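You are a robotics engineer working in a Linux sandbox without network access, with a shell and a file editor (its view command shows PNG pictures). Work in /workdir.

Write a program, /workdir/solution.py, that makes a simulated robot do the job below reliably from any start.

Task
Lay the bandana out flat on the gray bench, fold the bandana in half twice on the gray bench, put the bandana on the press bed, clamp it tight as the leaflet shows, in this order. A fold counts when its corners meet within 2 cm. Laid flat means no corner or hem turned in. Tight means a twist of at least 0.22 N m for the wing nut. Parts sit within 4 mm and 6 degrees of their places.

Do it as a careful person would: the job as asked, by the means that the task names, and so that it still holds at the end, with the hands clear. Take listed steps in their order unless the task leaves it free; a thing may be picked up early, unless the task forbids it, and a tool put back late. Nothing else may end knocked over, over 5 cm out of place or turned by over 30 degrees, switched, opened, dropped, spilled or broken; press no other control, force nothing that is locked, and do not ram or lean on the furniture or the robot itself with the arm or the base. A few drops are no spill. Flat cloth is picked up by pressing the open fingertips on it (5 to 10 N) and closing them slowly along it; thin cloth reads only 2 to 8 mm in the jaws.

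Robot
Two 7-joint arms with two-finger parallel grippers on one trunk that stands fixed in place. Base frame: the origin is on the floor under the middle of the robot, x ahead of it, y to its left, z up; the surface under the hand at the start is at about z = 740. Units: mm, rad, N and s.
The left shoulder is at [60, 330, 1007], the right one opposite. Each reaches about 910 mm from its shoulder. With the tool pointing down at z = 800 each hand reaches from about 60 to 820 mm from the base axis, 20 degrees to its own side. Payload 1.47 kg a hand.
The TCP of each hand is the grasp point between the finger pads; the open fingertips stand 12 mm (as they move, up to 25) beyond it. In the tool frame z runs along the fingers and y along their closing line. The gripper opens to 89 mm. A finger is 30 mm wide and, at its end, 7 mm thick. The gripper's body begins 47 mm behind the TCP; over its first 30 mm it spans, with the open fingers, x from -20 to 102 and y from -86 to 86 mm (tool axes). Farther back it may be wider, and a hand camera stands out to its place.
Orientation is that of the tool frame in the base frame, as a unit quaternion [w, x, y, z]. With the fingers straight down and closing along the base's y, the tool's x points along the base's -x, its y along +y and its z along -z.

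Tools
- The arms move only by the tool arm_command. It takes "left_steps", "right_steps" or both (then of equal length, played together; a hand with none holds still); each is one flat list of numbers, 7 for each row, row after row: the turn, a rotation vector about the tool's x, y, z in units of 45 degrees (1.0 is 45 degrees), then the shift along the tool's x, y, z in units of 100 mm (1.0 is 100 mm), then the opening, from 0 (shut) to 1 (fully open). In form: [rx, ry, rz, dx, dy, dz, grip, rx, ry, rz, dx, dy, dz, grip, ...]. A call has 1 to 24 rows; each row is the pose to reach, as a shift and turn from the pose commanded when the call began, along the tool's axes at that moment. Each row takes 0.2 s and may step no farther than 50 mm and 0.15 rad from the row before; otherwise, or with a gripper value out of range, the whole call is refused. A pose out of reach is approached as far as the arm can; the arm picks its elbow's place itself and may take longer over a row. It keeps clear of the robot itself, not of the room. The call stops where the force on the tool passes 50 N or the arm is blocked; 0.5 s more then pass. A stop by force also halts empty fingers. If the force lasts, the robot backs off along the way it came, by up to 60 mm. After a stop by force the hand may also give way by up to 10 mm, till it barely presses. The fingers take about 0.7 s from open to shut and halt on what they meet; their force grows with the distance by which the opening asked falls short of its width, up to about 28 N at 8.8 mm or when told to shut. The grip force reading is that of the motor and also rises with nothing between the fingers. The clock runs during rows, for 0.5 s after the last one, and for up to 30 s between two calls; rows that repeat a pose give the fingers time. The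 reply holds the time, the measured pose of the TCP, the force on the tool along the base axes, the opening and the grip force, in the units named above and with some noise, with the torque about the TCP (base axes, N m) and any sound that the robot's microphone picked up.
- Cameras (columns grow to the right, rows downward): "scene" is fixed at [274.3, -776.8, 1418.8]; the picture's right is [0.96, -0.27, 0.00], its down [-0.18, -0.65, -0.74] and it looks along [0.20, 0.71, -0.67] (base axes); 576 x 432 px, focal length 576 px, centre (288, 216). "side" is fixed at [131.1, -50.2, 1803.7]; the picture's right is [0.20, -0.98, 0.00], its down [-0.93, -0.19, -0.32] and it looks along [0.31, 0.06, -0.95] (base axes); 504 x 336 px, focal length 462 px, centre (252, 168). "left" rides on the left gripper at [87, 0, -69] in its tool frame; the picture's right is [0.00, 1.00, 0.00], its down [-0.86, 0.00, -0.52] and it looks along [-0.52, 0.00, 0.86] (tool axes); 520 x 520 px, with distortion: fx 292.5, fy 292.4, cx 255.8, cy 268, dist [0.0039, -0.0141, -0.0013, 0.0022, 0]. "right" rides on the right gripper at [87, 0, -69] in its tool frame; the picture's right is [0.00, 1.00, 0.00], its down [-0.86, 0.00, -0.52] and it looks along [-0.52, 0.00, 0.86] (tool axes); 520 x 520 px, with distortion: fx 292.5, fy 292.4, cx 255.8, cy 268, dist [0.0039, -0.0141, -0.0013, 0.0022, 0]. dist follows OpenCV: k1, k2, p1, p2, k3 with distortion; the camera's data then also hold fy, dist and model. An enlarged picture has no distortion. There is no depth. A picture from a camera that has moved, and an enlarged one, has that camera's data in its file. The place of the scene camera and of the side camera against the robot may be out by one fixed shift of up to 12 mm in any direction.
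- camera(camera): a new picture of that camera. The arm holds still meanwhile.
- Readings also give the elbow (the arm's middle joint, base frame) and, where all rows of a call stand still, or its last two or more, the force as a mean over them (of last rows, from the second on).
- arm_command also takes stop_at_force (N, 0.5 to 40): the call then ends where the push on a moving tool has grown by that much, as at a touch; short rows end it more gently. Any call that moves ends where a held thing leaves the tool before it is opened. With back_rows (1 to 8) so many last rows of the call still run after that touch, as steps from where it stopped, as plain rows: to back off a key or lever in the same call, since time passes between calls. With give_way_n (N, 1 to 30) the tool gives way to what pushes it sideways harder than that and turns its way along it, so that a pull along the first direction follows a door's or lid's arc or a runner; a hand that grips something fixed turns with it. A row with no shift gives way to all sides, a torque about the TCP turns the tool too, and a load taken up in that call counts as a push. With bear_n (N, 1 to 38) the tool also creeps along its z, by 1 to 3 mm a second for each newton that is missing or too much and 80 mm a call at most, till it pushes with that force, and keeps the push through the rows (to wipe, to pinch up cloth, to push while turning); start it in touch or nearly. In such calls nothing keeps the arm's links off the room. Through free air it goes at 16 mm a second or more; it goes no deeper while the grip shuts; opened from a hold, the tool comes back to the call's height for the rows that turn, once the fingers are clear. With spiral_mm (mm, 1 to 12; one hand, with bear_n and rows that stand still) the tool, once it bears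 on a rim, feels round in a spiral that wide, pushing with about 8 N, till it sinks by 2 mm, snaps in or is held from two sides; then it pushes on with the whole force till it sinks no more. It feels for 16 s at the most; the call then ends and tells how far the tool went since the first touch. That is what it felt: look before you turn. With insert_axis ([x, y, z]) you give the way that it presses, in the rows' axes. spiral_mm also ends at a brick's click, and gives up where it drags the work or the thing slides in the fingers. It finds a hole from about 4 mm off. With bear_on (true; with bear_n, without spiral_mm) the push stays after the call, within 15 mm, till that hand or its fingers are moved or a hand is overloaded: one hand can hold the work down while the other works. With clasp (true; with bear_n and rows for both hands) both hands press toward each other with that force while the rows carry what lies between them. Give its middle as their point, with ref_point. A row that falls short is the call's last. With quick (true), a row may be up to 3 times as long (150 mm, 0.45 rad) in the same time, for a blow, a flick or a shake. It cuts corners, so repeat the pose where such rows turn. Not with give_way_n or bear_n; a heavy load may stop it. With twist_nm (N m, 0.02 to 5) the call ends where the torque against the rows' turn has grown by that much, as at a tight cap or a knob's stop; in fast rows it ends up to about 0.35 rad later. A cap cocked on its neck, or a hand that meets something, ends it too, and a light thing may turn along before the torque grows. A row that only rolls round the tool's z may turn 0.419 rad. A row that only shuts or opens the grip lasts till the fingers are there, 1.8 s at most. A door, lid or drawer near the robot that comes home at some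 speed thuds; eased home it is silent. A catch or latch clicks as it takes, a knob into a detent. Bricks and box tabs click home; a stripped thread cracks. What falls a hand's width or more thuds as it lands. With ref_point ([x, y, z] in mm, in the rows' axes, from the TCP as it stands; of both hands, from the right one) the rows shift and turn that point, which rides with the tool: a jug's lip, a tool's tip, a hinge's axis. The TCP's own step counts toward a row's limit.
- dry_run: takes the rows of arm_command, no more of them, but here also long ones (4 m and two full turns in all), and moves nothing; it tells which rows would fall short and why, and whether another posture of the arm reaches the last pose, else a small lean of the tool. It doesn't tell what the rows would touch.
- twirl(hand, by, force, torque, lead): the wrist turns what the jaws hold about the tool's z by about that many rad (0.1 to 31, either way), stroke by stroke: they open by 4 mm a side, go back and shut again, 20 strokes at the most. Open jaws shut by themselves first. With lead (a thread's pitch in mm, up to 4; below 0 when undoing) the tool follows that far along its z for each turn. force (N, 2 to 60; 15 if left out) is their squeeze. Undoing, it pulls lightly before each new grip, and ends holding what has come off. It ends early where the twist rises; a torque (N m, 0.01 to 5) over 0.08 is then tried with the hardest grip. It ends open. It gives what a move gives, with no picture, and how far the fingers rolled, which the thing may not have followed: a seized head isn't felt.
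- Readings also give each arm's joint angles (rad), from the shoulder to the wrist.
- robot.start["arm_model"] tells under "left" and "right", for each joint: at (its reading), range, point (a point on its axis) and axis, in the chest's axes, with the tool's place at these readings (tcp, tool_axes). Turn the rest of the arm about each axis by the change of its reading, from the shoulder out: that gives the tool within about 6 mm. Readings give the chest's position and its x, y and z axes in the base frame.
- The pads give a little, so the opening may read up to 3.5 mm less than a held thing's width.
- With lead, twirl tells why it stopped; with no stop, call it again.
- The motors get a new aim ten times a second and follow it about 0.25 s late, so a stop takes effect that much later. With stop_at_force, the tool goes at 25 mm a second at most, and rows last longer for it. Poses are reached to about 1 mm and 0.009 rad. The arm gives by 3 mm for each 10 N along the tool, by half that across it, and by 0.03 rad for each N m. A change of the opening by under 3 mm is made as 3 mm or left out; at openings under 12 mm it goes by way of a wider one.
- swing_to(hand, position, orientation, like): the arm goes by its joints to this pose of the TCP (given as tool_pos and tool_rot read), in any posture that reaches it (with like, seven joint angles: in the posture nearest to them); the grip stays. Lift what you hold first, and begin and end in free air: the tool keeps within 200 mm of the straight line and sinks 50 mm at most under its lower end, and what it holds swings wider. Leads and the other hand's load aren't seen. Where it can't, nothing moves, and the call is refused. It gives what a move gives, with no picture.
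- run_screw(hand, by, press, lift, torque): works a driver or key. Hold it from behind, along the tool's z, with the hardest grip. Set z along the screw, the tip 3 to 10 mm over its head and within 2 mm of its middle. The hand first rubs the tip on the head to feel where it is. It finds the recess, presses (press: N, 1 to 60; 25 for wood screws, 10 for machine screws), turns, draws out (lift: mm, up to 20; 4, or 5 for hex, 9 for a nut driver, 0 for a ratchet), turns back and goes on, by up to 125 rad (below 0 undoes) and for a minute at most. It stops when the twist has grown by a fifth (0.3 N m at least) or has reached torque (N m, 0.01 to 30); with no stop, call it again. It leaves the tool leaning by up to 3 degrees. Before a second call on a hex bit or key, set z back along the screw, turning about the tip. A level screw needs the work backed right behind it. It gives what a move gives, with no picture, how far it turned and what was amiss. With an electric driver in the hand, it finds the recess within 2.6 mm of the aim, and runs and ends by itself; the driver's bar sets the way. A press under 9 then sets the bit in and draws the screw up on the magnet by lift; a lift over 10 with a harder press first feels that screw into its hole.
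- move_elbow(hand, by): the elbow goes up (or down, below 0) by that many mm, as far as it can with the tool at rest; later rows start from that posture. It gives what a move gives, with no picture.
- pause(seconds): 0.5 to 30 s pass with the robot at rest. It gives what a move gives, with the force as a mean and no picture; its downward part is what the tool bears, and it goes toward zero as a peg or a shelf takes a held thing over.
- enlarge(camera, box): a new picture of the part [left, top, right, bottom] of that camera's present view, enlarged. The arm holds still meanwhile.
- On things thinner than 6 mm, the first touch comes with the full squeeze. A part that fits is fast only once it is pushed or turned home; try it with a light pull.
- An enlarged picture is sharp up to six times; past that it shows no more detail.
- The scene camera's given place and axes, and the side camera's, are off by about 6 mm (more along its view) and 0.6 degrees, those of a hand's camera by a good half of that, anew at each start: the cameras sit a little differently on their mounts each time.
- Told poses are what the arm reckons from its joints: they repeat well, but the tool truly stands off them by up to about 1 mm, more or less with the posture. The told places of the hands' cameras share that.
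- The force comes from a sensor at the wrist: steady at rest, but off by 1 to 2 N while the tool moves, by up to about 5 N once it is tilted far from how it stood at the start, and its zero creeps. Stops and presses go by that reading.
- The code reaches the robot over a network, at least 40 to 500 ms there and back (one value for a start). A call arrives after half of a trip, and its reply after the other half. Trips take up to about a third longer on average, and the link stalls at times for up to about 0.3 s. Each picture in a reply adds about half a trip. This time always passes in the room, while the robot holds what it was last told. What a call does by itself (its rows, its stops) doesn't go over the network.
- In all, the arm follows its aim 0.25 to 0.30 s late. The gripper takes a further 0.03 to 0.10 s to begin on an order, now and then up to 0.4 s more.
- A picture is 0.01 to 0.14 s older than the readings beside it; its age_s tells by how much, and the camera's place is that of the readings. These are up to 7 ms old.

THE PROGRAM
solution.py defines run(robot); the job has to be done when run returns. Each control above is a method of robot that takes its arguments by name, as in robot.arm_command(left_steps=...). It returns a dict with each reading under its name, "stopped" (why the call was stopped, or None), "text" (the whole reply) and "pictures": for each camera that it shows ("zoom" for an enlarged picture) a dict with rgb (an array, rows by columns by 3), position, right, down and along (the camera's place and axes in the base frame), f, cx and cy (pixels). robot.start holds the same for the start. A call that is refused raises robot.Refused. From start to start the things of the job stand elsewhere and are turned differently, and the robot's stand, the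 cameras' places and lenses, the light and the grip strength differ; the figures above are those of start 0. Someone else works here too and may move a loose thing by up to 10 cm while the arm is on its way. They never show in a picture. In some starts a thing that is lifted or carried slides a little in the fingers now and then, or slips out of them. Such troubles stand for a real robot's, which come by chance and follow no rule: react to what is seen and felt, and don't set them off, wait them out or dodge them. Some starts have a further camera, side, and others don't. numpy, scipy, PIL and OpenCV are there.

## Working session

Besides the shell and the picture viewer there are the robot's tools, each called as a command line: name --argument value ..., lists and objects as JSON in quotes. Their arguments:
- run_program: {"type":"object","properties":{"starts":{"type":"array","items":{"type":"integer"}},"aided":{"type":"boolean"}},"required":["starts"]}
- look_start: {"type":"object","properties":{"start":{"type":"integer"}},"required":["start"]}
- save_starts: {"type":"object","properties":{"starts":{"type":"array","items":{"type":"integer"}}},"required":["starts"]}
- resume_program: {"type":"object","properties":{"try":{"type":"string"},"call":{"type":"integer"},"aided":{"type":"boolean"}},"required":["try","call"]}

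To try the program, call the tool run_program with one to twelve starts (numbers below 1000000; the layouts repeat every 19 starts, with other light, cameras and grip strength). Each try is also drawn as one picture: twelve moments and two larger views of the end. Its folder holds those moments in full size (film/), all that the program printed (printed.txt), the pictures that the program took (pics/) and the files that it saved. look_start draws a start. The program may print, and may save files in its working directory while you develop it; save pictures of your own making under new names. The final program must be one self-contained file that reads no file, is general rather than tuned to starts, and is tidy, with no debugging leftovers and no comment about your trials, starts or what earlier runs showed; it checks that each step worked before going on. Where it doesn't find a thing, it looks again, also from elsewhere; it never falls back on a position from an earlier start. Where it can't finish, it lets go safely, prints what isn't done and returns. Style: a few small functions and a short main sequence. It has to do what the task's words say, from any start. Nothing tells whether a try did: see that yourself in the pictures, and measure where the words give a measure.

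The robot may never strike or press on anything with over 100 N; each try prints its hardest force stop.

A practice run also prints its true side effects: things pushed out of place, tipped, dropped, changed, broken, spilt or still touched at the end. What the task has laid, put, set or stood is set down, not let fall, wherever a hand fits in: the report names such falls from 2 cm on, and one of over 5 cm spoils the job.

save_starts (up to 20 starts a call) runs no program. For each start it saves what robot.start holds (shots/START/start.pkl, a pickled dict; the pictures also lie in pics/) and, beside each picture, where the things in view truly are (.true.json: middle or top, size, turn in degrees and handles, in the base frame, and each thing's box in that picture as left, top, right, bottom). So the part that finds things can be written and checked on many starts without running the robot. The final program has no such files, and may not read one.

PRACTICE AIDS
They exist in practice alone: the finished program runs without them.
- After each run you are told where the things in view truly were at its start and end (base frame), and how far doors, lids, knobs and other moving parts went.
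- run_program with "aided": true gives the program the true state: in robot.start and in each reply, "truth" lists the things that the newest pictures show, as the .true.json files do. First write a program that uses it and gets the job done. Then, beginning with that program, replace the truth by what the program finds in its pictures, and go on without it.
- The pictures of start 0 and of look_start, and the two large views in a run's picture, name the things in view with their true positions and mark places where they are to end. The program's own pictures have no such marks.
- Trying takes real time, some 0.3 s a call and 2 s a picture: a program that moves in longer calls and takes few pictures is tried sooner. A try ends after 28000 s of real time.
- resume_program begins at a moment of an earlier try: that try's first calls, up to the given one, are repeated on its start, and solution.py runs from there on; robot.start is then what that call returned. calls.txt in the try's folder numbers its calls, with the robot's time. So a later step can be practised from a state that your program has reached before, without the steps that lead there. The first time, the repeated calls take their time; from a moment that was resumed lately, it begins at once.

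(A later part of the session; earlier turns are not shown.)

```bash
cd /workdir && sed -n 420,570p src/c_cloth.py; cat src/z_debug.py; cat e.py; cat mk.sh; cat lay.py
```

```text
    for _ in range(40):
        sheet = yard.look()
        corner_log('look', yard.arms.robot); log('FLAT', sheet.is_flat())
        if sheet.is_flat():
            return sheet
        shares.append(sheet.share)
        worst = sheet.flaws.argmax()
        strikes = strikes + 1 if sheet.share > 0.85 and sheet.flaws[worst] > 13 and worst in sheet.loose(yard.held) else 0
        stuck = len(shares) > 3 and max(shares[-3:]) < min(max(shares[:-3]) + 0.02, 0.7)
        grips = best_grips(yard, sheet) if sheet.share > 0.24 and not stuck else None
        yard.how = 'S%d' % strikes; show_cloth(yard, sheet.outline, corners_of(sheet.outline), grips)
        if strikes == 1 and 8 < sheet.short[worst] < 30:
            plough(yard, sheet, worst)
        elif strikes % 3 == 0 < strikes:
            turn_over(yard, sheet)
        elif grips:
            spread(yard, grips, sheet.outline.mean(0))
        else:
            shares = []
            drag_out(yard, sheet)
    raise Trouble('the bandana does not lie flat')


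def lay_folded(yard, span, direction, yaws, start, ahead, path):
    """Draws the doubled cloth, which hangs from both hands, out over the bench and lets go; the path holds way, height and lean."""
    def at(x, z, lean, grip=0.0):
        poses = side_by_side(start + x * ahead, span, direction, BENCH + z, yaws)
        return {h: but(p, grip=grip, roll=lean * np.sign(way(p[3] - 90) @ ahead)) for h, p in poses.items()}
    arms, (x, z, lean) = yard.arms, path[-1]
    arms.travel(at(120, path[0][1] + 10, 15), at(*path[0]), step=25)
    log('held', arms.width)
    if len(holding(arms, HANDS)) < 2:
        raise Trouble('the bandana slipped out of a hand')
    arms.travel(*(at(*point) for point in path[1:]), at(*path[-1]), step=26)
    arms.travel(*3 * [at(x, z, lean, 24)], at(x + 25, 65, lean - 5, 24), at(x + 25, 130, 0, 24), step=28)
    yard.held = [p[:2] for p in at(x, z, 0).values()]
    return yard.look()


def fold_once(yard, flat):
    """Lifts the cloth by its middle line, so that the halves hang together, and lays it down with the fold toward the press."""
    arms, (near, far) = yard.arms, flat.frame(90)
    along = unit(far - near)
    grips = grips_for(yard, [near + 21 * along, far - 21 * along], 2 * [heading(along)], flat.middle, 48)
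    show_cloth(yard, flat.outline, (), grips)
    if not grips or not pinch(arms, grips, flat.middle) or max(arms.width.values()) > 5:
        raise Trouble('the bandana cannot be lifted for the first fold')
    line = grips['left'][:2] - grips['right'][:2]
    direction = nearest(heading(line), 90, 360)
    square = 180 * round(direction / 180)
    arms.travel({h: but(arms.at[h], z=BENCH + 190, grip=0) for h in HANDS}, step=25)
    sheet = lay_folded(yard, norm(line), square, {h: grips[h][3] + square - direction for h in HANDS}, yard.middle + [0, 165], way(-90),
                       [(0, 177, 25), (10, 162, 25), (100, 135, 25), (205, 50, 20), (248, 18, 15), (275, 9, 15)])
    corner_log('fold1', arms.robot); show_cloth(yard, sheet.outline)
    size = flat.sides.mean()
    if abs(sheet.length - size - 5) > 9.5 or abs(sheet.width - size / 2 - 4) > 6:
        raise Trouble('the first fold is not true')
    return sheet


def fold_again(yard, sheet, size):
    """The right hand lifts the middle of the fold, which raises a ridge of both layers between the left fingers; then as before."""
    arms, (hem, spine) = yard.arms, np.array(sheet.frame(0)) - [2, 0]
    out, tilt = unit(hem - spine), 20

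    def guide(opening, inset):
        return pose(hem - out * inset, BENCH + 5 + tilt / 4 - rise(opening), nearest(heading(out), 270), opening, tilt)
    arms.travel({'left': but(guide(64, -60), dz=150)})
    if not pinch(arms, {'right': pose(spine + 16 * out, BENCH, nearest(heading(out), -270), 52)}, hem):
        raise Trouble('the bandana cannot be lifted for the second fold')
    arms.go('left', but(guide(64, 12), dz=60), guide(64, 12), step=20)
    low = but(arms.at['right'], grip=0)
    arms.play([{'left': guide(64 - 24 * k, 12 + 12 * k), 'right': but(low, dz=90 * k)} for k in np.linspace(0, 1, 12)])
    inset = 24
    for lift in (105, 120, None):
        arms.play([{'left': guide(opening, inset)} for opening in (*np.linspace(40, 0, 6), 0)])
        log('RESULT', arms.width, arms.force['left'])
        if 2.3 < arms.width['left'] < 7:
            break
        if not lift:
            raise Trouble('the hems cannot be gripped for the second fold')
        inset += 10 * (arms.width['left'] < 7)
        arms.play([{'left': guide(40, inset - k), 'right': but(low, dz=lift - 1.5 * k)} for k in (10, 10, 10, 5, 0)])
    yaws, middle, span = {h: 270 * SIDE[h] for h in HANDS}, (hem + spine) / 2, norm(hem - spine) - 40
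    arms.travel(side_by_side(middle, span, 90, BENCH + 110, yaws), side_by_side(middle, span, 90, BENCH + 160, yaws), step=25)
    arms.travel(side_by_side(middle, span + 40, 90, BENCH + 160, yaws), stop_at_force=1.5, step=3)
    log('SPAN', span, norm(arms.at['left'][:2] - arms.at['right'][:2]), arms.width)
    span = norm(arms.at['left'][:2] - arms.at['right'][:2]) - 3
    gap = min(yard.edge - 175, 55)
    sheet = lay_folded(yard, span, 90, yaws, np.array([yard.edge, yard.press[1] + 255]), way(0),
                       [(-gap, 168, 30), (-gap, 120, 30), (5 - gap, 62, 30), (-8, 30, 30), (40, 20, 35), (150, 14, 35), (175, 10, 35)])
    corner_log('fold2', arms.robot); show_cloth(yard, sheet.outline)
    if not sheet.is_quarter(size, 13.5):
        raise Trouble('the second fold is not true')
    return sheet


def tow(yard, sheet):
    """Takes the closed corner, where all four layers join, and tows the cloth to the middle of the bed."""
    arms, inward = yard.arms, way(nearest(sheet.angle + 45, 120, 90))
    nose = sheet.middle + inward * ((sheet.outline - sheet.middle) @ inward).min()
    bearing, end = heading(inward), yard.press + [42, -79]
    stroke(yard, 'right', nose + 34 * inward, inward, bearing - 270, np.linspace(42, 0, 12), 8, 5)
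    arms.go('right', but(arms.at['right'], dz=14, roll=0, grip=0), step=5)
    log('BITE', arms.width['right'])
    if holding(arms, ['right']):
        start = arms.at['right'][:2]
        back = heading(start - end + 20 * inward)
        arms.go('right', *(pose(start + (end - start) * k, BED + 14, back + (bearing - back) * np.exp(-3 * k) - 270, 0)
                           for k in np.linspace(0.05, 1, 14)), step=24)
        stroke(yard, 'right', end, way(back), arms.at['right'][3], np.linspace(arms.width['right'], 46, 9), 4, 3)
    arms.go('right', but(arms.at['right'], z=BED + 110))


def put_on_bed(yard, sheet, size):
    yard.arms.travel({'left': yard.rest('left')})
    for _ in range(5):
        tow(yard, sheet)
        sheet = yard.look_at_bed()
        corner_log('bed', yard.arms.robot); show_cloth(yard, sheet.outline); log('OFFSET', sheet.middle - yard.press, sheet.angle)
        if not sheet.is_quarter(size, 22):
            break
        if norm(sheet.middle - yard.press) < 22:
            return
    gather(yard, 'right', sheet)
    raise Trouble('the bandana did not come onto the bed in shape')


def let_down(yard):
    """Lowers what the hands hold of the cloth onto the bench, and opens them."""
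    arms = yard.arms
    high = [h for h in holding(arms, HANDS) if arms.at[h][6] == 0 and arms.at[h][2] > BENCH + 40]
    if high:
        shift = [max(0, yard.edge + 250 - max(p[0] for p in arms.at.values())), 0]
        moved = {h: but(p, xy=p[:2] + shift, roll=0) for h, p in arms.at.items()}
        arms.travel(moved)
        arms.travel({h: but(moved[h], z=BENCH + 15) for h in high}, stop_at_force=8)
    let_go(arms, HANDS)


def fold_bandana(yard):
    try:
        flat = lay_flat(yard)
        size = flat.sides.mean()
        put_on_bed(yard, fold_again(yard, fold_once(yard, flat), size), size)
    except Trouble:
        let_down(yard)
        raise

# ---- debug layer
import time as _t, pickle as _pk, traceback as _tb
np.set_printoptions(precision=1, suppress=True, linewidth=200)
def log(*a):
    with open('log.txt', 'a') as f: print(*a, file=f)
class Spy:
    def __init__(s, r): s.r = r; s.start = r.start; s.Refused = r.Refused; s.n = 0; s.capped = 0; s.truth = r.start.get('truth') or []; s.t0 = _t.time()
    def __getattr__(s, name):
        def call(**kw):
            try: r = getattr(s.r, name)(**kw)
            except s.r.Refused as e:
                log('REFUSED', name, e); raise
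            s.n += 1
            if _t.time() - s.t0 > CAP and not getattr(s, 'capped', 0): s.capped = 1; raise SystemError('time cap')
            hs = [h for h in HANDS if h + '_steps' in kw or kw.get('hand') == h]
            if r.get('pictures'):
                s.truth = r.get('truth') or []
                p = list(r['pictures'].values())[0]
                ok, jpg = cv2.imencode('.png', p['rgb'])
                _pk.dump(({**p, 'rgb': None}, s.truth, kw, jpg.tobytes() if False else None), open('p%03d.pkl' % s.n, 'wb'))
                cv2.imwrite('p%03d.png' % s.n, p['rgb'][..., ::-1])
                c = s.thing('bandana')
                log(s.n, 'pic', kw['camera'][0], )
            elif 'clock' in r:
                extra = [l for l in r['text'].split('\n') if not l.startswith(('left_', 'right_', 'chest', 'clock', 'left joints', 'right joints'))]
                opt = {k: v for k, v in kw.items() if k not in ('left_steps', 'right_steps', 'position', 'orientation', 'like', 'hand')}
                log(s.n, name[:5], r['clock'], '%ds' % (_t.time() - s.t0), opt or '', *[f"{h[0]}{r[h+'_tool_pos']} F{r[h+'_wrist_force']} T{r[h+'_torque'][2]} w{r[h+'_width']} q{np.round(r[h+'_joint angles'],1)[[1,2,6]]} e{int(r[h+'_elbow'][2])}" for h in hs], ' | '.join(extra)[:200])
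            return r
        return call
    def thing(s, name): return [t for t in s.truth if t['name'] == name]
DEBUG_CLOTH = True
CAP = 1500
def dump(name, img): cv2.imwrite(name + '.png', np.clip(img, 0, 255).astype(np.uint8)[..., ::-1])
def show_cloth(yard, outline, found=(), grips=None, tag='c'):
    plan, spy = yard.plan, yard.arms.robot
    im = np.ascontiguousarray(plan.rgb.clip(0, 255).astype(np.uint8)); px = lambda p: tuple(np.int32(np.round((np.array(p[:2]) - plan.origin) * plan.scale)).tolist())
    for p in outline[::3]: cv2.circle(im, px(p), 0, (0, 0, 255), -1)
    for c in found:
        cv2.circle(im, px(c.xy), 5, (0, 255, 0), 1); cv2.putText(im, '%.1f' % c.score, px(c.xy - 22 * c.inward - [12, -4]), 0, 0.6, (0, 255, 0), 2)
    for h, p in (grips or {}).items(): cv2.line(im, px(p[:2] - 15 * way(p[3])), px(p[:2] + 15 * way(p[3])), (255, 0, 255), 3); cv2.putText(im, h[0], px(p[:2] - 40 * way(p[3])), 0, 0.7, (255, 0, 255), 2)
    t = spy.thing('bandana')
    for k, p in enumerate(t[0]['own_corners'] if t else []):
        q = plan.picture.on_level(plan.picture.pixel(p), plan.z)
        cv2.circle(im, px(q), 3, (255, 0, 0), -1); cv2.putText(im, str(k), px(q + [5, 5]), 0, 0.5, (255, 0, 0), 1)
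    cv2.putText(im, '%s %.2f' % (getattr(yard, 'how', ''), area(outline) / CLOTH ** 2), (400, 560), 0, 1, (255, 255, 0), 2); yard.how = ''; dump('%s%03d' % (tag, spy.n), im[70:-70, 70:-70])
    _pk.dump((outline, t), open('%s%03d.pkl' % (tag, spy.n), 'wb'))
MODEL = {'left': {'at': [1.24826, -0.57561, -0.84317, 2.17608, -0.42534, 1.38771, -2.56773], 'range': [[-3.05433, 3.05433], [-2.02458, 2.05949], [-3.05433, 3.05433], [-0.05236, 3.15905], [-3.05433, 3.05433], [-1.65806, 3.10669], [-3.05433, 3.05433]], 'point': [[60.0, 330.0, 0.0], [60.0, 330.0, 0.0], [9.5, 481.3, 245.8], [55.9, 465.9, 264.8], [366.9, 302.9, 272.7], [366.9, 302.9, 272.7], [430.8, 261.5, 175.9]], 'axis': [[0.0, 0.0, -1.0], [0.9485, 0.3169, 0.0], [0.1725, -0.5163, -0.8389], [0.4323, 0.8049, -0.4065], [-0.826, 0.5343, 0.1796], [0.543, 0.8397, -0.0006], [-0.0018, 0.0019, 1.0]], 'slides': [False, False, False, False, False, False, False], 'tcp': [431.1, 261.2, 26.1], 'tool_axes': [[-1.0, 0.0002, -0.0018], [0.0002, 1.0, -0.0019], [0.0018, -0.0019, -1.0]]}, 'right': {'at': [0.97442, -0.18151, -0.45326, 1.96524, -0.08133, 1.34094, -2.59618], 'range': [[-3.05433, 3.05433], [-2.02458, 2.05949], [-3.05433, 3.05433], [-0.05236, 3.15905], [-3.05433, 3.05433], [-1.65806, 3.10669], [-3.05433, 3.05433]], 'point': [[60.0, -330.0, 0.0], [60.0, -330.0, 0.0], [30.3, -373.7, 288.2], [75.4, -348.3, 296.7], [378.7, -171.3, 293.8], [378.7, -171.3, 293.8], [443.6, -131.8, 196.8]], 'axis': [[0.0, 0.0, 1.0], [-0.8273, 0.5617, 0.0], [-0.1014, -0.1493, 0.9836], [-0.5019, 0.8613, 0.079], [0.832, 0.5058, -0.2281], [-0.5195, 0.8545, -0.0001], [-0.0002, -0.0003, -1.0]], 'slides': [False, False, False, False, False, False, False], 'tcp': [443.6, -131.8, 47.0], 'tool_axes': [[-1.0, -0.0009, 0.0002], [-0.0009, 1.0, -0.0003], [-0.0002, -0.0003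, -1.0]]}}
def run(robot):
    if 'arm_model' not in robot.start: robot.start['arm_model'] = MODEL
    try: job(Spy(robot))
    except Exception: log(_tb.format_exc()); print('exception, see log')
def resumed(robot):
    arms = Arms(robot)
    p = arms.at['left']; cam = p[:3] + axes(p) @ LENS
    press = np.array([cam[0] + 15, cam[1] - 310])
    yard = Yard(arms, press); log('press', press)
    return arms, yard
def corner_log(tag, spy):
    t = spy.thing('bandana')
    if t:
        c = np.array(t[0]['own_corners']); d = np.linalg.norm(c[:, None] - c[None], axis=2)
        log('CORNERS', tag, np.int32(c).tolist(), 'd01 %.0f d23 %.0f d03 %.0f d12 %.0f max %.0f top %.0f open %.2f' % (d[0, 1], d[2, 3], d[0, 3], d[1, 2], d.max(), t[0]['top_z'], t[0]['lies_open']), np.int32(t[0]['centre']))
STARTS = {0: [431, 261], 1: [446, 346], 2: [438, 468], 3: [403, 229], 4: [389, 366], 5: [427, 414], 6: [427, 425], 7: [430, 444], 8: [412, 491], 9: [436, 470], 10: [391, 248], 11: [484, 371], 12: [487, 400], 13: [472, 362], 14: [476, 242], 15: [396, 239], 16: [483, 420], 17: [503, 266], 18: [366, 282]}
def which(robot): return min(STARTS, key=lambda i: norm(np.array(STARTS[i]) - robot.start['left_tool_pos'][:2]))
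def truth_log(spy, name):
    log('TRUTH', name, [(t['centre'], t['yaw'], t['tilt']) for t in spy.thing(name)])
def clear_cloth(arms, press):
    yard = Yard(arms, press); xy = yard.look().mean(0)
    arms.travel({'left': yard.rest('left')})
    arms.go('right', pose(xy, 900, -180, WIDE), pose(xy, 830, -180, WIDE)); arms.touch('right', 95, 8, 4); arms.grip('right', 0, 0)
    arms.go('right', pose(xy, 1150, -180, 0), pose(press + [-20, -290], 1150, -180, 0), pose(press + [-20, -290], 780, -180, 0), pose(press + [-20, -290], 780, -180, WIDE))
    arms.grip('right', WIDE, WIDE); arms.go('right', but(arms.at['right'], z=950))
def begin(robot):
    arms = Arms(robot)
    for h in HANDS: arms.swing(h, pose((420, 300 * SIDE[h]), 1050, 180 * SIDE[h], WIDE))
    press, ang = find_press(arms); log('press', press, ang)
    return arms, press, ang
CAP = 7000
def job(robot):
    arms = Arms(robot)
    shop = set_up(arms)
    persist(fold_bandana, Yard(arms, shop.goal(None)), tries=6)
    log('CLOTH DONE')
    build_press(shop)
    shop.hop('right', shop.rest('right'), 880)
    log('ALL DONE')
cd /workdir; cat src/*.py ${1:-e.py} > solution.py; python3 -m py_compile solution.py && date
import glob,re,sys,numpy as np,ast
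np.set_printoptions(precision=0,suppress=True,linewidth=200)
for d in sorted(sum((glob.glob('runs/%s_*'%b) for b in sys.argv[1:]),[])):
    out=[]; flat=None; ang=None
    L=open(d+'/log.txt').read().split('\n')
    for i,l in enumerate(L):
        m=re.match(r'CORNERS (\w+) (\[\[.*?\]\]).*top (\d+).*\[ *(-?\d+) +(-?\d+)',l)
        if l.startswith('BITE') or l.startswith('VAR'): out.append(l)
        if not m: continue
        c=np.array(ast.literal_eval(m[2]),float)[:,:2]; mid=np.array([float(m[4]),float(m[5])])
        if m[1]=='look': flat=c; continue
        if flat is None: continue
        f=flat-flat.mean(0); idx=[int(np.argmax(f@np.array(v))) for v in ((-1,1),(-1,-1),(1,-1),(1,1))]  # near outer, near inner, far inner, far outer
        p=c[idx]
        if m[1]=='fold1': out.append('f1 near %s far %s'%(p[0]-p[1],p[3]-p[2])); continue
        dg=p.mean(0)-mid; a=np.arctan2(dg[1],dg[0])-np.radians(135); R=np.array([[np.cos(a),np.sin(a)],[-np.sin(a),np.cos(a)]])
        q=(p-p.mean(0))@R.T
        out.append('%s top..bot x%s y%s max %.0f z%s'%(m[1],q[:,0],q[:,1],np.linalg.norm(p[:,None]-p[None],axis=2).max(),m[3]))
    if out: print(d[5:],' | '.join(out).replace('.',''))
```

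```bash
cd /workdir && cat src/d_see.py; sed -n 1,330p src/e_parts.py
```

```text
# ---------------------------------------------------------------- seeing the parts

def circle(diameter):
    return diameter / 2 * np.exp(2j * np.pi * np.linspace(0, 1, 49))


def mirrored(*points):
    line = np.array([complex(x, y) for x, y in points])
    return [line, line.conj()]


LYING = [*mirrored((-7.5, 8), (-5.6, 13), (5, 18.9), (8.4, 18.2), (9.9, 16.6), (9.7, 12), (8.4, 10.8), (1, 7.2)),
         *mirrored((-10.5, 0), (-10.5, 8), (1, 8), (1, 0))]
STANDING = [circle(16), circle(9), *mirrored((1.6, 7.5), (1.6, 20), (-1.6, 20), (-1.6, 7.5))]
LEANING = [*(0.85 * line.real + 1j * line.imag for line in LYING[:2]), *mirrored((-9, 8), (1, 8), (4, 5.6), (5.2, 0)),
           *(0.53 * ring.real - 9 + 1j * ring.imag for ring in (circle(16), circle(9)))]
TOPPLED = [circle(16), circle(8), *mirrored((0, 8), (0, 13), (5, 19))]
# Outlines from above, as lines in the complex plane; a lying nut's wings point along the real axis.
SHAPES = {'stud': [[circle(6), circle(8)]], 'peg': [[circle(11.2), circle(13.4)]], 'hole': [[circle(8.2), circle(9.4)]],
          'collar': [[circle(21), circle(8.4)]], 'washer': [[circle(23), circle(8.8)]], 'puck': [[circle(36.4), circle(13.6)]],
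          'plate': [mirrored((-153, 0), (-153, 13), (-61, 13), (0, 63), (61, 13), (153, 13), (153, 0))],
          'bar': [mirrored((-156, 0), (-156, 14), (156, 14), (156, 0))], 'nut': [LYING, STANDING, TOPPLED, LEANING],
          'wings': [STANDING]}
TURNS = {'nut': range(0, 360, 6), 'wings': range(0, 180, 4), 'plate': range(-90, 90, 2), 'bar': range(-90, 90, 2)}


def edge_field(plan, blur):
    """Direction of the edges, as a doubled angle, and how distinct they are."""
    smooth = cv2.GaussianBlur(np.log(plan.rgb.clip(0, 255) + 20), (0, 0), blur)
    slope = cv2.Sobel(smooth, cv2.CV_32F, 1, 0) + 1j * cv2.Sobel(smooth, cv2.CV_32F, 0, 1)
    power, inside = (abs(slope) ** 2).sum(axis=2), morph(plan.seen, cv2.MORPH_ERODE, 11)
    field = -(slope ** 2).sum(axis=2) / (power + 12 * np.median(power[inside]) + 1e-3) * inside
    return np.float32(np.dstack([field.real, field.imag]))


def stencil(lines, factor):
    half = int(max(abs(line).max() for line in lines) * abs(factor)) + 2
    kernel, total = np.zeros((2 * half + 1, 2 * half + 1), complex), 0
    for line in lines:
        steps = np.diff(line * factor)
        points = (line[:-1] * factor + steps * np.linspace(0, 1, 200)[:, None]) + half * (1 + 1j)
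        np.add.at(kernel, (np.int32(points.imag + 0.5), np.int32(points.real + 0.5)), steps ** 2 / abs(steps) / 200)
        total += abs(steps).sum()
    return np.float32(np.dstack([kernel.real, kernel.imag]) / total)


class Match:
    """The best fit of a kind of part in a plan."""

    def __init__(self, plan, kind, allowed=1.0, sizes=(1.0,)):
        field, self.score = edge_field(plan, 0.5 + 0.25 * plan.scale), -1.0
        for shape in SHAPES[kind]:
            for angle in TURNS.get(kind, [0]):
                for size in sizes:
                    kernel = stencil(shape, plan.scale * size * np.exp(1j * np.radians(angle)))
                    padded = cv2.copyMakeBorder(field, *4 * [len(kernel) // 2], cv2.BORDER_CONSTANT)
                    scores = cv2.GaussianBlur(cv2.matchTemplate(padded, kernel, cv2.TM_CCORR), (0, 0), 0.25 * plan.scale) * allowed
                    scores *= 0.85 if shape is TOPPLED else 1
                    _, score, _, pixel = cv2.minMaxLoc(scores)
                    if score > self.score:
                        self.score, self.xy, self.shape, self.angle, self.size = score, plan.xy(pixel), shape, angle, size

    def is_post(self, plan):
        """The board's empty posts are round like a nut, but have no dark hole."""
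        reach = np.linalg.norm(plan.grid - self.xy, axis=2)
        return self.shape is TOPPLED and np.percentile(plan.light[reach < 6], 15) > 0.75 * np.median(plan.light[(reach > 10) & (reach < 16)])


# ---------------------------------------------------------------- handling the parts

# Width between the jaws, height of the face that is looked at, and how high the fingertips grip over what the part lies on.
PARTS = {'collar': (22, 6, 0), 'plate': (14, 14, 1), 'puck': (38, 18, 2), 'bar': (28, 16, 3), 'washer': (24, 2, -5.5), 'nut': (16, 8, 0.5)}
LONG = ('plate', 'bar')
POSTS = {'collar': 6, 'washer': 8}          # how high the parts board holds them
CORNER = 14.6                               # from the middle of a fingertip to its corner
# Where to look, from the middle of the press: the parts board and all round it, the free bench, and the press.
TILES = [(x, y) for x in (-130, 50, 230) for y in (570, 730, 890)] + [(x, y) for x in (-120, 70) for y in (400, 230, 60, -110)]
WIDE_TILES = [(0, 820), (0, 650), (0, 480), (0, 280), (0, 0)]


def square(xy, z, half):
    return [[xy[0] + a * half, xy[1] + b * half, z] for a in (-1, 1) for b in (-1, 1)]


def likely(plan, kind):
    """Where a plan has the colour of a kind of part."""
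    if kind == 'collar':
        return cv2.blur(plan.light, (25, 25)) < 0.75 * cv2.blur(plan.light, (81, 81))
    if kind in ('washer', 'nut'):
        return plan.seen
    wood = plan.warmth > np.median(plan.warmth[plan.seen]) + 0.15
    return morph(morph(wood, cv2.MORPH_CLOSE, int(25 * plan.scale) | 1), cv2.MORPH_ERODE, int((50 if kind == 'plate' else 8) * plan.scale) | 1)


class Shop:
    """Finds the press's parts and moves them: the left hand fetches them to a spot between the arms, the right one mounts them."""

    def __init__(self, arms, press):
        self.arms, self.press = arms, press
        self.spot = np.array([min(press[0] - 30, 470), press[1] + 260])
        self.studs, self.mounted, self.posts = [], [], []
        self.busy, self.under, self.top = None, 0.0, BED

    def rest(self, h):
        return pose(self.press + [-40, 195 + 455 * SIDE[h]], 900, 135 * SIDE[h] + 45, 40)

    def hop(self, h, goal, clear=820.0):
        """Goes up, across on the robot's side of the leaflet, and down, while the other hand makes room."""
        arms, other = self.arms, HANDS[h == 'left']
        legs = self.route(h, goal, clear)
        if self.busy != h:
            away = self.route(other, self.rest(other), 880)
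            legs = away[:-2] + [{**leg, **away[-1]} for leg in legs]
        self.busy = h
        if not arms.travel(*legs, turn=7):
            raise Trouble('a hand was stopped on its way')
        arms.straighten()

    def route(self, h, goal, clear):
        now, lane = self.arms.at[h], self.press[0] - 10
        z = max(now[2], goal[2], clear)
        legs = [but(now, z=z), but(goal, z=z), goal]
        if abs(now[1] - goal[1]) > 120 or abs(now[3] - goal[3]) > 30 and max(now[0], goal[0]) > lane + 160:
            legs[1:1] = [but(p, xy=[min(p[0], lane), p[1]]) for p in legs[:2]]
        return [{h: p} for p, before in zip(legs, [now + 2] + legs) if norm(p - before) > 1 or p is goal]

    def facing(self, h, xy, z):
        """The yaw from which a hand looks at a place."""
        yaws = (180, 270) if h == 'left' else (-90, -180)
        return min(yaws, key=lambda y: abs(self.arms.chain[h].leaning(pose(xy + 110 * way(y), z, y, 0))[4:6]).sum())

    def closer(self, h, kind, xy, z, yaw=None):
        """Fits a part's outline from straight above; None if it is not there."""
        winged = kind in ('nut', 'wings')
        for _ in range(3):
            turn = self.facing(h, xy, z + 66) if yaw is None else yaw
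            self.hop(h, pose(xy + 87 * way(turn), z + 66, turn, 40), 845 if xy[1] < self.press[1] + 120 else 0)
            plan = Plan(self.arms.close_up(h, square(xy, z, 32), 0), xy, 38, z, 3 if winged else 6)
            match = Match(plan, kind, sizes=(0.955, 1.005) if winged else (0.96, 1.0, 1.04))
            match.plan, match.z = plan, z
            log('CLOSER', h, kind, '%.2f' % match.score, match.xy, 'off %.1f' % norm(match.xy - xy), match.angle, [s is match.shape for s in SHAPES[kind]].index(True), match.size)
            if match.score < (0.36 if winged else 0.55) or kind == 'nut' and match.is_post(plan):
                return None
            if norm(match.xy - xy) < (11 if winged else 7) or yaw is not None:
                return match
            xy = match.xy

    def calibrate(self, h, kind, xy, z):
        """Looks at a round thing from opposite sides, which shows how the camera sits on the hand; returns its place."""
        for _ in range(3):
            views = [self.closer(h, kind, xy, z, yaw * SIDE[h]) for yaw in ((90, 270) if h == 'left' else (270, 90))]
            if all(views) and norm(views[0].xy - views[1].xy) < 24:
                xy = (views[0].xy + views[1].xy) / 2
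                self.arms.lens_shift[h] += self.arms.rot[h].T @ np.r_[xy - views[1].xy, 0]
                log('CALIBRATED', h, xy, self.arms.lens_shift[h])
                return xy
        raise Trouble('a camera could not be checked')

    def calibrate_left(self):
        collar = self.search('collar', self.press + [-85, 685])[1]
        self.calibrate('left', 'collar', collar.xy, collar.z)

    def examine(self, h, kind, xy, angle=0.0, floor=BENCH):
        """A close look at a part that lies about here; a long part is placed by its two holes."""
        z = floor + PARTS[kind][1]
        if kind not in LONG:
            return self.closer(h, kind, xy, z)
        ends = []
        for s in (-1, 1):
            ends.append(self.closer(h, 'hole', xy + s * STUDS_APART / 2 * way(angle), z))
            if not ends[-1]:
                return None
        if abs(norm(ends[1].xy - ends[0].xy) - STUDS_APART) < 5:
            ends[0].xy, ends[0].angle = (ends[0].xy + ends[1].xy) / 2, heading(ends[1].xy - ends[0].xy)
            return ends[0]

    def scan(self, h, kind, xy):
        """Looks for a part round a place."""
        long, rel = kind in LONG, xy - self.press
        floor = BENCH + ((4 if kind == 'nut' else 12) if rel[1] > 480 else 0 if rel[1] > 120 else 16)
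        z, half = floor + PARTS[kind][1], 280 if long else 125
        self.hop(h, view_pose(xy, 430, 270 * SIDE[h], 40) if long else view_pose(xy, 330, self.facing(h, xy, 960), 40))
        plan = Plan(self.arms.close_up(h, square(xy, z, half - 5), 0), xy, half, z, 0.4 if long else 1.6)
        x, y = np.moveaxis(plan.grid - self.press, 2, 0)
        allowed = likely(plan, kind) & (x > -212) & ((x < 185) | (y > 480) | (y < 0))
        for place in self.mounted * (not long):
            allowed &= np.linalg.norm(plan.grid - place, axis=2) > 22
        for _ in range(5 if kind == 'nut' else 3):
            match = Match(plan, kind, allowed)
            log('TILE', kind, rel, '%.2f' % match.score, match.xy, match.angle)
            if match.score < (0.3 if kind == 'nut' else 0.36):
                return None
            detail = plan if long else Plan(self.arms.close_up(h, square(match.xy, z, 30), 0), match.xy, 34, z, 3)
            check = match if long else Match(detail, kind)
            log('CHECK', '%.2f' % check.score)
            if check.score > 0.38 and not check.is_post(detail) if kind == 'nut' else check.score > 0.48:
                return self.examine(h, kind, match.xy, match.angle, floor)
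            allowed &= np.linalg.norm(plan.grid - match.xy, axis=2) > 15

    def search(self, kind, hint):
        """Looks for a part where it is expected and then ever farther off; returns the hand that found it, and the part."""
        tiles = sorted(self.press + (WIDE_TILES if kind in LONG else TILES), key=lambda xy: norm(xy - hint))
        for xy in [np.clip(hint, self.press + [-130, -110], self.press + [230 if hint[1] > self.press[1] + 560 else 70, 890]), *tiles, *tiles[:4]]:
            h = HANDS[int(xy[1] < self.press[1] + 200)]
            part = self.scan(h, kind, xy)
            if part:
                return h, part
        raise Missing('no %s is to be seen' % kind)

    def free_grip(self, h, kind, part, tried):
        """The place and yaw at which the open fingers find the most room beside a part."""
        arms, width = self.arms, 44 if kind == 'nut' else PARTS[kind][0]
        if kind in LONG:
            return pose(part.xy, part.z, nearest(part.angle, 180 * SIDE[h]), width + 14)
        plan, (low, high), options = part.plan, arms.yaw_range(h, part.xy), []
        clutter = abs(np.log(plan.light / np.median(plan.light[plan.seen]))) * 0.7 + abs(plan.warmth - np.median(plan.warmth[plan.seen]))
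        finger = np.array([[a, s * (width / 2 + b)] for a in np.linspace(-16, 16, 9) for b in (2, 7, 13) for s in (-1, 1)])
        usual = 270 if part.xy[0] > self.press[0] + 130 and kind == 'nut' else 180
        for yaw in (y * SIDE[h] for y in range(90, 315, 15) if low < y * SIDE[h] < high):
            p = pose(part.xy, part.z, yaw, width + 12)
            index = plan.index(part.xy + finger @ [way(yaw), way(yaw + 90)])
            cost = 20 * np.maximum(clutter[index] * plan.seen[index] - 0.3, 0).mean() + abs(arms.chain[h].leaning(p)[5]) / 3
            options.append((cost + abs(abs(yaw) - usual) / 150 + sum(abs(nearest(yaw, y) - y) < 40 for y in tried), p))
        return min(options, key=lambda o: o[0])[1]

    def pick(self, h, kind, grip, height=20.0, post=0.0):
        """Feels for what the part lies on, grips it and lifts it."""
        arms, (width, _, over) = self.arms, PARTS[kind]
        grip = arms.chain[h].leaning(grip)
        upright, aslant = way(abs(grip[4]))
        self.hop(h, but(grip, dz=height), grip[2] + 45)
        arms.touch(h, height + 35, step=2.5)
        floor = arms.at[h][2] - CORNER * aslant + rise(grip[6]) * upright - 1
        post *= floor > BENCH + 5
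        p = but(grip, z=floor + max(post + over, 0) + CORNER * aslant + 0.7 - rise(width) * upright)
        arms.play([{h: but(p, grip=w)} for w in (grip[6], grip[6], grip[6] - 5, grip[6] - 10, 0, 0)])
        log('PICK', h, kind, 'floor %.1f' % floor, arms.at[h], arms.width[h], arms.force[h])
        self.check_hold(h, kind)
        self.under = arms.at[h][2] + 0.1 * arms.force[h][2] - floor - post + PARTS[kind][1] * (kind == 'plate')
        if post:
            self.posts.append(np.r_[grip[:2] - CORNER * axes(grip)[:2, 0] * (aslant > 0), floor + post])
        arms.go(h, but(arms.at[h], dz=10), but(arms.at[h], dz=16 if kind == 'nut' else 36), step=13)
        self.check_hold(h, kind)
        if kind == 'nut' and arms.force[h][2] < -2.2:
            self.mounted.append(grip[:2])
            self.let_off(h, 18)
            raise Trouble('what was gripped is too heavy for a nut')

    def check_hold(self, h, kind):
        width = self.arms.width[h]
        if not (9 < width < 44 or abs(width - 3.2) < 0.7 if kind == 'nut' else abs(width - PARTS[kind][0]) < 3):
            raise Trouble('the %s is not in the hand' % kind)

    def let_off(self, h, depth=0.0):
        """Lowers whatever the hand holds till it stands, and lets go."""
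        arms = self.arms
        if depth and arms.width[h] > 1:
            arms.touch(h, depth, step=2.5)
        width, p = arms.width[h], arms.at[h]
        arms.play([{h: but(p, grip=width + more, dz=dz)} for more, dz in ((4, 0), (12, 0), (12, 0), (12, 10), (12, 40))])

    def carry(self, h, place, yaw):
        """Takes what the hand holds to a place, low but clear of the studs or the parts board, and sets it down."""
        (low, high), y = self.arms.yaw_range(h, place), self.arms.at[h][1] - self.press[1]
        clear = STUD_TOP + 30 if y < 120 else BENCH + 30 if y > 470 else BENCH
        self.hop(h, pose(place, BENCH + self.under + 12, np.clip(yaw, low + 10, high - 10), 0), clear + self.under)
        self.let_off(h, 30)

    def stand_up(self, nut, yaw):
        """Takes a lying nut by its wing tips and tips the hand till the nut stands."""
        arms, upright = self.arms, pose(self.spot, BENCH + 60, 70, 0)
        self.pick('left', 'nut', pose(nut.xy + 9 * way(nut.angle), nut.z, yaw, 50), 5)
        arms.go('left', but(arms.at['left'], z=upright[2]), upright, but(upright, tilt=-72), but(upright, tilt=-72, z=BENCH + 32), turn=7)
        self.let_off('left', 22)
        arms.go('left', but(upright, dz=30, grip=arms.at['left'][6]), turn=7)

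    def bring(self, kind, hint, place, tried):
        """Finds a part and sets it down at a place on the free bench, a nut standing."""
        h, part = self.search(kind, hint)
        grip = self.free_grip(h, kind, part, tried)
        tried.append(grip[3])
        self.pick(h, kind, grip, post=POSTS.get(kind, 0) * (len(tried) == 1))
        self.carry(h, place, 180 * SIDE[h] if kind in LONG else grip[3] + (nearest(-70 - part.angle, 0, 360) if kind == 'nut' else 0))
        nut = kind == 'nut' and self.examine('left', kind, place)
        if nut and nut.shape is not STANDING:
            low, high = self.arms.yaw_range('left', nut.xy)
            yaw = nearest(nut.angle + 180, (low + high) / 2, 360)
            if low < yaw < high:
                self.stand_up(nut, yaw)

    def recover(self, kind):
        """Sets down what a hand may still hold; returns where that hand is."""
        arms, h = self.arms, self.busy
        try:
            self.check_hold(h, kind)
            if arms.at[h][6] > 0:
                raise Trouble('the hand is open')
            self.carry(h, self.spot if arms.at[h][1] < self.press[1] + 120 else arms.at[h][:2], arms.at[h][3])
        except Trouble:
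            self.let_off(h)
        return arms.at[h][:2].copy()

    def find_studs(self):
        """Looks at both studs anew, as the press shifts easily."""
        for anew in (False, True):
            views = [self.closer('right', 'stud', xy, STUD_TOP) for xy in (persist(find_press, self.arms) if anew else self.studs)]
            if all(views) and abs(norm(views[0].xy - views[1].xy) - STUDS_APART) < 2:
                self.studs = [view.xy for view in views]
            if any(views):
                break
        log('STUDS', self.studs)

    def goal(self, end):
        return np.mean(self.studs, axis=0) if end is None else self.studs[end]

    def sits(self, kind, end, seat):
        """Whether a part is in its place on the press: rings are looked at, the rest is felt and pressed home."""
        if end is not None:
            ring = self.closer('right', kind, self.goal(end), seat + PARTS[kind][1])
            return bool(ring) and norm(ring.xy - self.goal(end)) < 3
        top = seat + PARTS[kind][1] * (2 if kind == 'plate' else 1)
        self.hop('right', pose(self.goal(end) + [15 * (kind == 'puck'), 0], top + 25, -90, 0), 860)
        self.arms.touch('right', 32, 10)
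        log('FELT', kind, top, self.arms.at['right'][2])
        self.top = self.arms.at['right'][2]
        return -5 < self.top - top < (9 if kind == 'plate' else 3.5)

    def fit(self, kind, hint, end=None, seat=None, place=None, there=False):
        """Has a part brought and, given a seat, mounts it on a stud or between them; after a miss or a slip it starts over."""
        place, hint, tried, upset = self.spot if place is None else place, self.press + hint, [], False
        for _ in range(16):
            try:
                if upset:
                    hint, upset = self.recover(kind), False
                    there = norm(hint - place) < 25
                    if seat and hint[1] < self.press[1] + 120 and self.sits(kind, end, seat):
                        break
                if kind == 'washer':
                    reach_over(self, hint, end, seat, tried)
                else:
                    if not there:
                        self.bring(kind, hint, place, tried)
                    if not seat:
                        return
                    there, hint = False, place
                    part = self.examine('right', kind, place, floor=BENCH + 3 * (kind == 'nut'))
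                    if not part or kind == 'nut' and part.shape is not STANDING:
                        continue
                    (start_nut if kind == 'nut' else slip_on)(self, kind, part, end, seat)
                if kind == 'nut' or self.sits(kind, end, seat):
                    break
                log('NOT SITTING')
                self.find_studs()
                hint = self.goal(end)
            except Trouble as trouble:
                log('RECOVER', trouble, self.busy, self.arms.at[self.busy], self.arms.width[self.busy])
                upset = True
        else:
            raise Missing('the %s could not be mounted' % kind)
        self.mounted.append(self.goal(end))
        if kind != 'nut':
            self.find_studs()



# ---------------------------------------------------------------- building the press

PECKS = [np.zeros(2)] * 2 + [radius * way(angle + 45 * radius) for radius in (1, 2) for angle in (0, 180, 90, 270)]


def lower_on(shop, h, kind, aim, top, seat):
    """Lowers the held part over its pins, pecking round for the hole, and lets go."""
    arms = shop.arms
    for k, offset in enumerate(PECKS):
        shop.hop(h, but(aim, xy=aim[:2] + offset, z=top + shop.under + 3, yaw=aim[3] + 0.25 * (k % 3 - 1) * (k > 1)), 0 if k else STUD_TOP + shop.under + 8)
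        torque = arms.torque[h]
        stuck = arms.touch(h, 9, 4 if kind == 'washer' else 6, 1.5) or norm((arms.torque[h] - torque)[:2]) > 0.08 and kind in LONG
        log('PECK', kind, k, stuck, arms.at[h][:2] - aim[:2], '%.1f' % (arms.at[h][2] - shop.under - top), arms.force[h], (arms.torque[h] - torque).round(2).tolist(), arms.width[h])
        shop.check_hold(h, kind)
        if stuck and (kind in LONG or arms.at[h][2] - shop.under > top - 4):
            continue
        if kind != 'washer':
            if not arms.touch(h, max(arms.at[h][2] - shop.under - seat - 4, 0.5), 6, 4.0):
                arms.touch(h, 9, 8, 1.5)
            log('SEAT', kind, '%.1f %.1f' % (seat, arms.at[h][2] - shop.under), arms.force[h], arms.torque[h], arms.width[h])
            shop.check_hold(h, kind)
        if kind == 'washer' or arms.at[h][2] - shop.under < seat + 10:
            return shop.let_off(h)
    raise Trouble('the %s does not go on' % kind)


def slip_on(shop, kind, part, end, seat):
    """The right hand picks a part up and mounts it; the plate's peg is gripped lengthwise, so that the plate cannot see-saw."""
    across = 90 * (kind == 'plate')
    yaw = heading(shop.studs[1] - shop.studs[0]) - 180 + across if end is None else -90
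    shop.pick('right', kind, pose(part.xy, part.z, nearest(part.angle + across, yaw) if kind in LONG else yaw, PARTS[kind][0] + 10), 18 if across else 3)
```

```bash
cd /workdir && sed -n 330,460p src/e_parts.py; nproc
```

```text
    shop.pick('right', kind, pose(part.xy, part.z, nearest(part.angle + across, yaw) if kind in LONG else yaw, PARTS[kind][0] + 10), 18 if across else 3)
    lower_on(shop, 'right', kind, pose(shop.goal(end), 0, yaw, 0), seat + 14 if kind == 'puck' else STUD_TOP, seat)


def slanted(arms, xy, z, grip):
    """The pose in which the left hand points far out from its shoulder and has the low corners of its fingers at this place."""
    p = pose(xy, z, heading(xy - arms.chain['left'].shoulder[:2]) + 180, grip, -48)
    return but(p, xyz=p[:3] + CORNER * axes(p)[:, 0])


def lift_washer(shop, h, part, tried):
    """A washer that lies flat bears only the lightest squeeze; it is taken back to a post, or nearer to one."""
    arms, grip = shop.arms, shop.free_grip(h, 'washer', part, tried[-2:])
    opening, post = (23.4, 22.7)[len(tried) % 2], shop.posts[-1] if h == 'left' and shop.posts else np.r_[shop.spot, BENCH]
    tried.append(grip[3])
    shop.hop(h, but(grip, dz=8, grip=29), grip[2] + 45)
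    arms.touch(h, 45, step=2)
    arms.play([{h: but(arms.at[h], grip=w)} for w in 4 * [29] + 3 * [opening]], bear_n=5)
    arms.go(h, but(arms.at[h], dz=8), step=4)
    log('SOFT', h, opening, arms.width[h], arms.reply[h + '_finger_force'])
    if arms.width[h] > opening + 0.2:
        shop.hop(h, pose(post, post[2] + 8, grip[3], opening), max(arms.at[h][2] + 18, 775))
        arms.go(h, but(arms.at[h], z=post[2] + 0.5), step=2)
    arms.grip(h, 29, 29)


def reach_over(shop, hint, end, seat, tried):
    """Washers are too thin to be handed on, so the left hand takes one from its post to the stud, aiming by eye."""
    arms, stud = shop.arms, shop.goal(end)
    h, part = shop.search('washer', hint)
    post = next((p[2] - BENCH - 8 for p in shop.posts if norm(p[:2] - part.xy) < 4), 0 if tried else POSTS['washer'])
    if h == 'right' or not post:
        lift_washer(shop, h, part, tried)
        raise Trouble('the washer was not on a post')
    tried.append(180)
    arms.go('left', but(arms.at['left'], z=840))
    arms.swing('left', slanted(arms, part.xy, 820, 34))
    shop.pick('left', 'washer', slanted(arms, part.xy, part.z, 34), 5, post)
    held = stud - 24 * unit(stud - arms.chain['left'].shoulder[:2])
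    for xy, z in ((shop.press + [0, 260], 860), (held, 860)):
        arms.swing('left', slanted(arms, xy, z, 0))
        shop.check_hold('left', 'washer')
    arms.go('left', but(arms.at['left'], z=STUD_TOP + shop.under + 10))
    z = arms.at['left'][2] - shop.under + 2
    picture = arms.close_up('left', square(held, z, 18) + square(stud, STUD_TOP, 10), 0)
    ring, pin = Match(Plan(picture, held, 20, z, 6), 'washer', sizes=(0.96, 1, 1.04)), Match(Plan(picture, stud, 12, STUD_TOP, 6), 'stud', sizes=(0.96, 1.04))
    log('AIM', '%.2f %.2f' % (ring.score, pin.score), ring.xy - held, pin.xy - stud, ring.size, arms.at['left'])
    shift = pin.xy - ring.xy if min(ring.score, pin.score) > 0.4 else stud - held
    lower_on(shop, 'left', 'washer', but(arms.at['left'], xy=arms.at['left'][:2] + shift), STUD_TOP, seat)
    arms.go('left', but(arms.at['left'], z=880))
    arms.swing('left', slanted(arms, shop.press + [0, 260], 880, 40))
    arms.swing('left', shop.rest('left'))


def turn_nut(arms, strokes, torque, step, sinking):
    """Turns the nut between the open fingers by half turns; tells whether its twist reached the torque."""
    turn, back = [(0, 1, 0, 22), (0, 1, 0, 0), (180, step, 0, 0)], [(0, 1, sinking, 22), (0, 1, 0, 48), (-180, 23, 0, 48)]
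    for k in range(strokes):
        if not (arms.twist('right', turn + back, twist_nm=torque) if step > 20 else arms.twist('right', turn, twist_nm=torque) and arms.twist('right', back)):
            log('STOPPED', k, arms.at['right'], arms.force['right'], arms.torque['right'].round(3).tolist(), arms.width['right'], arms.reply['stopped'])
            break
    else:
        k = None
    arms.play([{'right': but(arms.at['right'], grip=w, dz=dz)} for w, dz in ((max(22, arms.at['right'][6]), 0), (48, 0), (48, 0), (48, 35))])
    return k is not None


def start_nut(shop, kind, nut, end, seat):
    """Picks a standing nut up, starts it on a stud and runs it down to just over its seat."""
    arms = shop.arms
    shop.pick('right', kind, pose(nut.xy, nut.z, nearest(nut.angle + 90, -110), 28), 12)
    shop.hop('right', pose(shop.goal(end), STUD_TOP + shop.under + 3, -40, 0), STUD_TOP + shop.under + 10)
    arms.touch('right', 12, 3, 1.0)
    log('NUT touch', arms.at['right'], shop.under, arms.force['right'])
    arms.twist('right', [(0, 1, 0, 0)] * 4 + [(250, 15, 0, 0)], bear_n=4, twist_nm=0.15)
    log('NUT first', arms.at['right'], arms.force['right'], arms.torque['right'], arms.reply['stopped'])
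    shop.check_hold('right', kind)
    if arms.at['right'][2] - shop.under > STUD_TOP - 4:
        raise Trouble('the nut does not go on')
    arms.twist('right', [(0, 1, -1, 22), (0, 1, 0, 48), (-180, 23, 0, 48)])
    turn_nut(arms, int((STUD_TOP - 8 - seat) / PITCH * 2), 0.12, 23, PITCH / 2)


def tighten(shop, end, seat, torque):
    """Looks how a nut's wings stand, and turns it on till it resists with a torque."""
    nut = shop.closer('right', 'wings', shop.goal(end), seat + 12)
    if not nut or norm(nut.xy - shop.goal(end)) > 6:
        raise Trouble('a nut is not on its stud')
    grip = pose((nut.xy + shop.goal(end)) / 2, seat + 2.5, nearest(nut.angle + 90, -110), 48)
    shop.hop('right', grip, 860)
    if not turn_nut(shop.arms, 14, torque, 9, 0):
        raise Trouble('a nut does not get tight')


def set_up(arms):
    """Finds the press and its studs, and checks how the cameras sit on the hands."""
    for h in HANDS:
        arms.swing(h, pose((420, 300 * SIDE[h]), 1050, 180 * SIDE[h], WIDE))
    studs = persist(find_press, arms)
    shop = Shop(arms, np.mean(studs, axis=0))
    shop.studs = [persist(shop.calibrate, 'right', 'stud', xy, STUD_TOP) for xy in studs]
    persist(shop.calibrate_left)
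    arms.go('left', but(arms.at['left'], z=900))
    shop.busy = None
    return shop


def build_press(shop):
    """Collars, plate, puck, bar, washers and nuts, in the leaflet's order; the nuts are tightened in turn."""
    press = shop.press
    shop.find_studs()
    shop.fit('plate', [0, 615])
    for end in (0, 1):
        shop.fit('collar', [0, 685], end, BED, press + [-130, 180])
    shop.fit('plate', [0, 260], None, BED + 7, there=True)
    shop.fit('puck', [-125, 555], None, shop.top - 14)
    shop.fit('bar', [0, 750], None, shop.top + 0.5)
    for end in (0, 1):
        shop.fit('washer', [115, 555], end, shop.top)
    shop.sits('bar', None, shop.top - 16)
    seat = shop.top + 2
    for end, hint in enumerate(([-130, 650], [230, 650])):
        shop.fit('nut', hint, end, seat)
    for end, torque in ((1, 0.1), (0, 0.3), (1, 0.3), (0, 0.3)):
        persist(tighten, shop, end, seat, torque)
2
```

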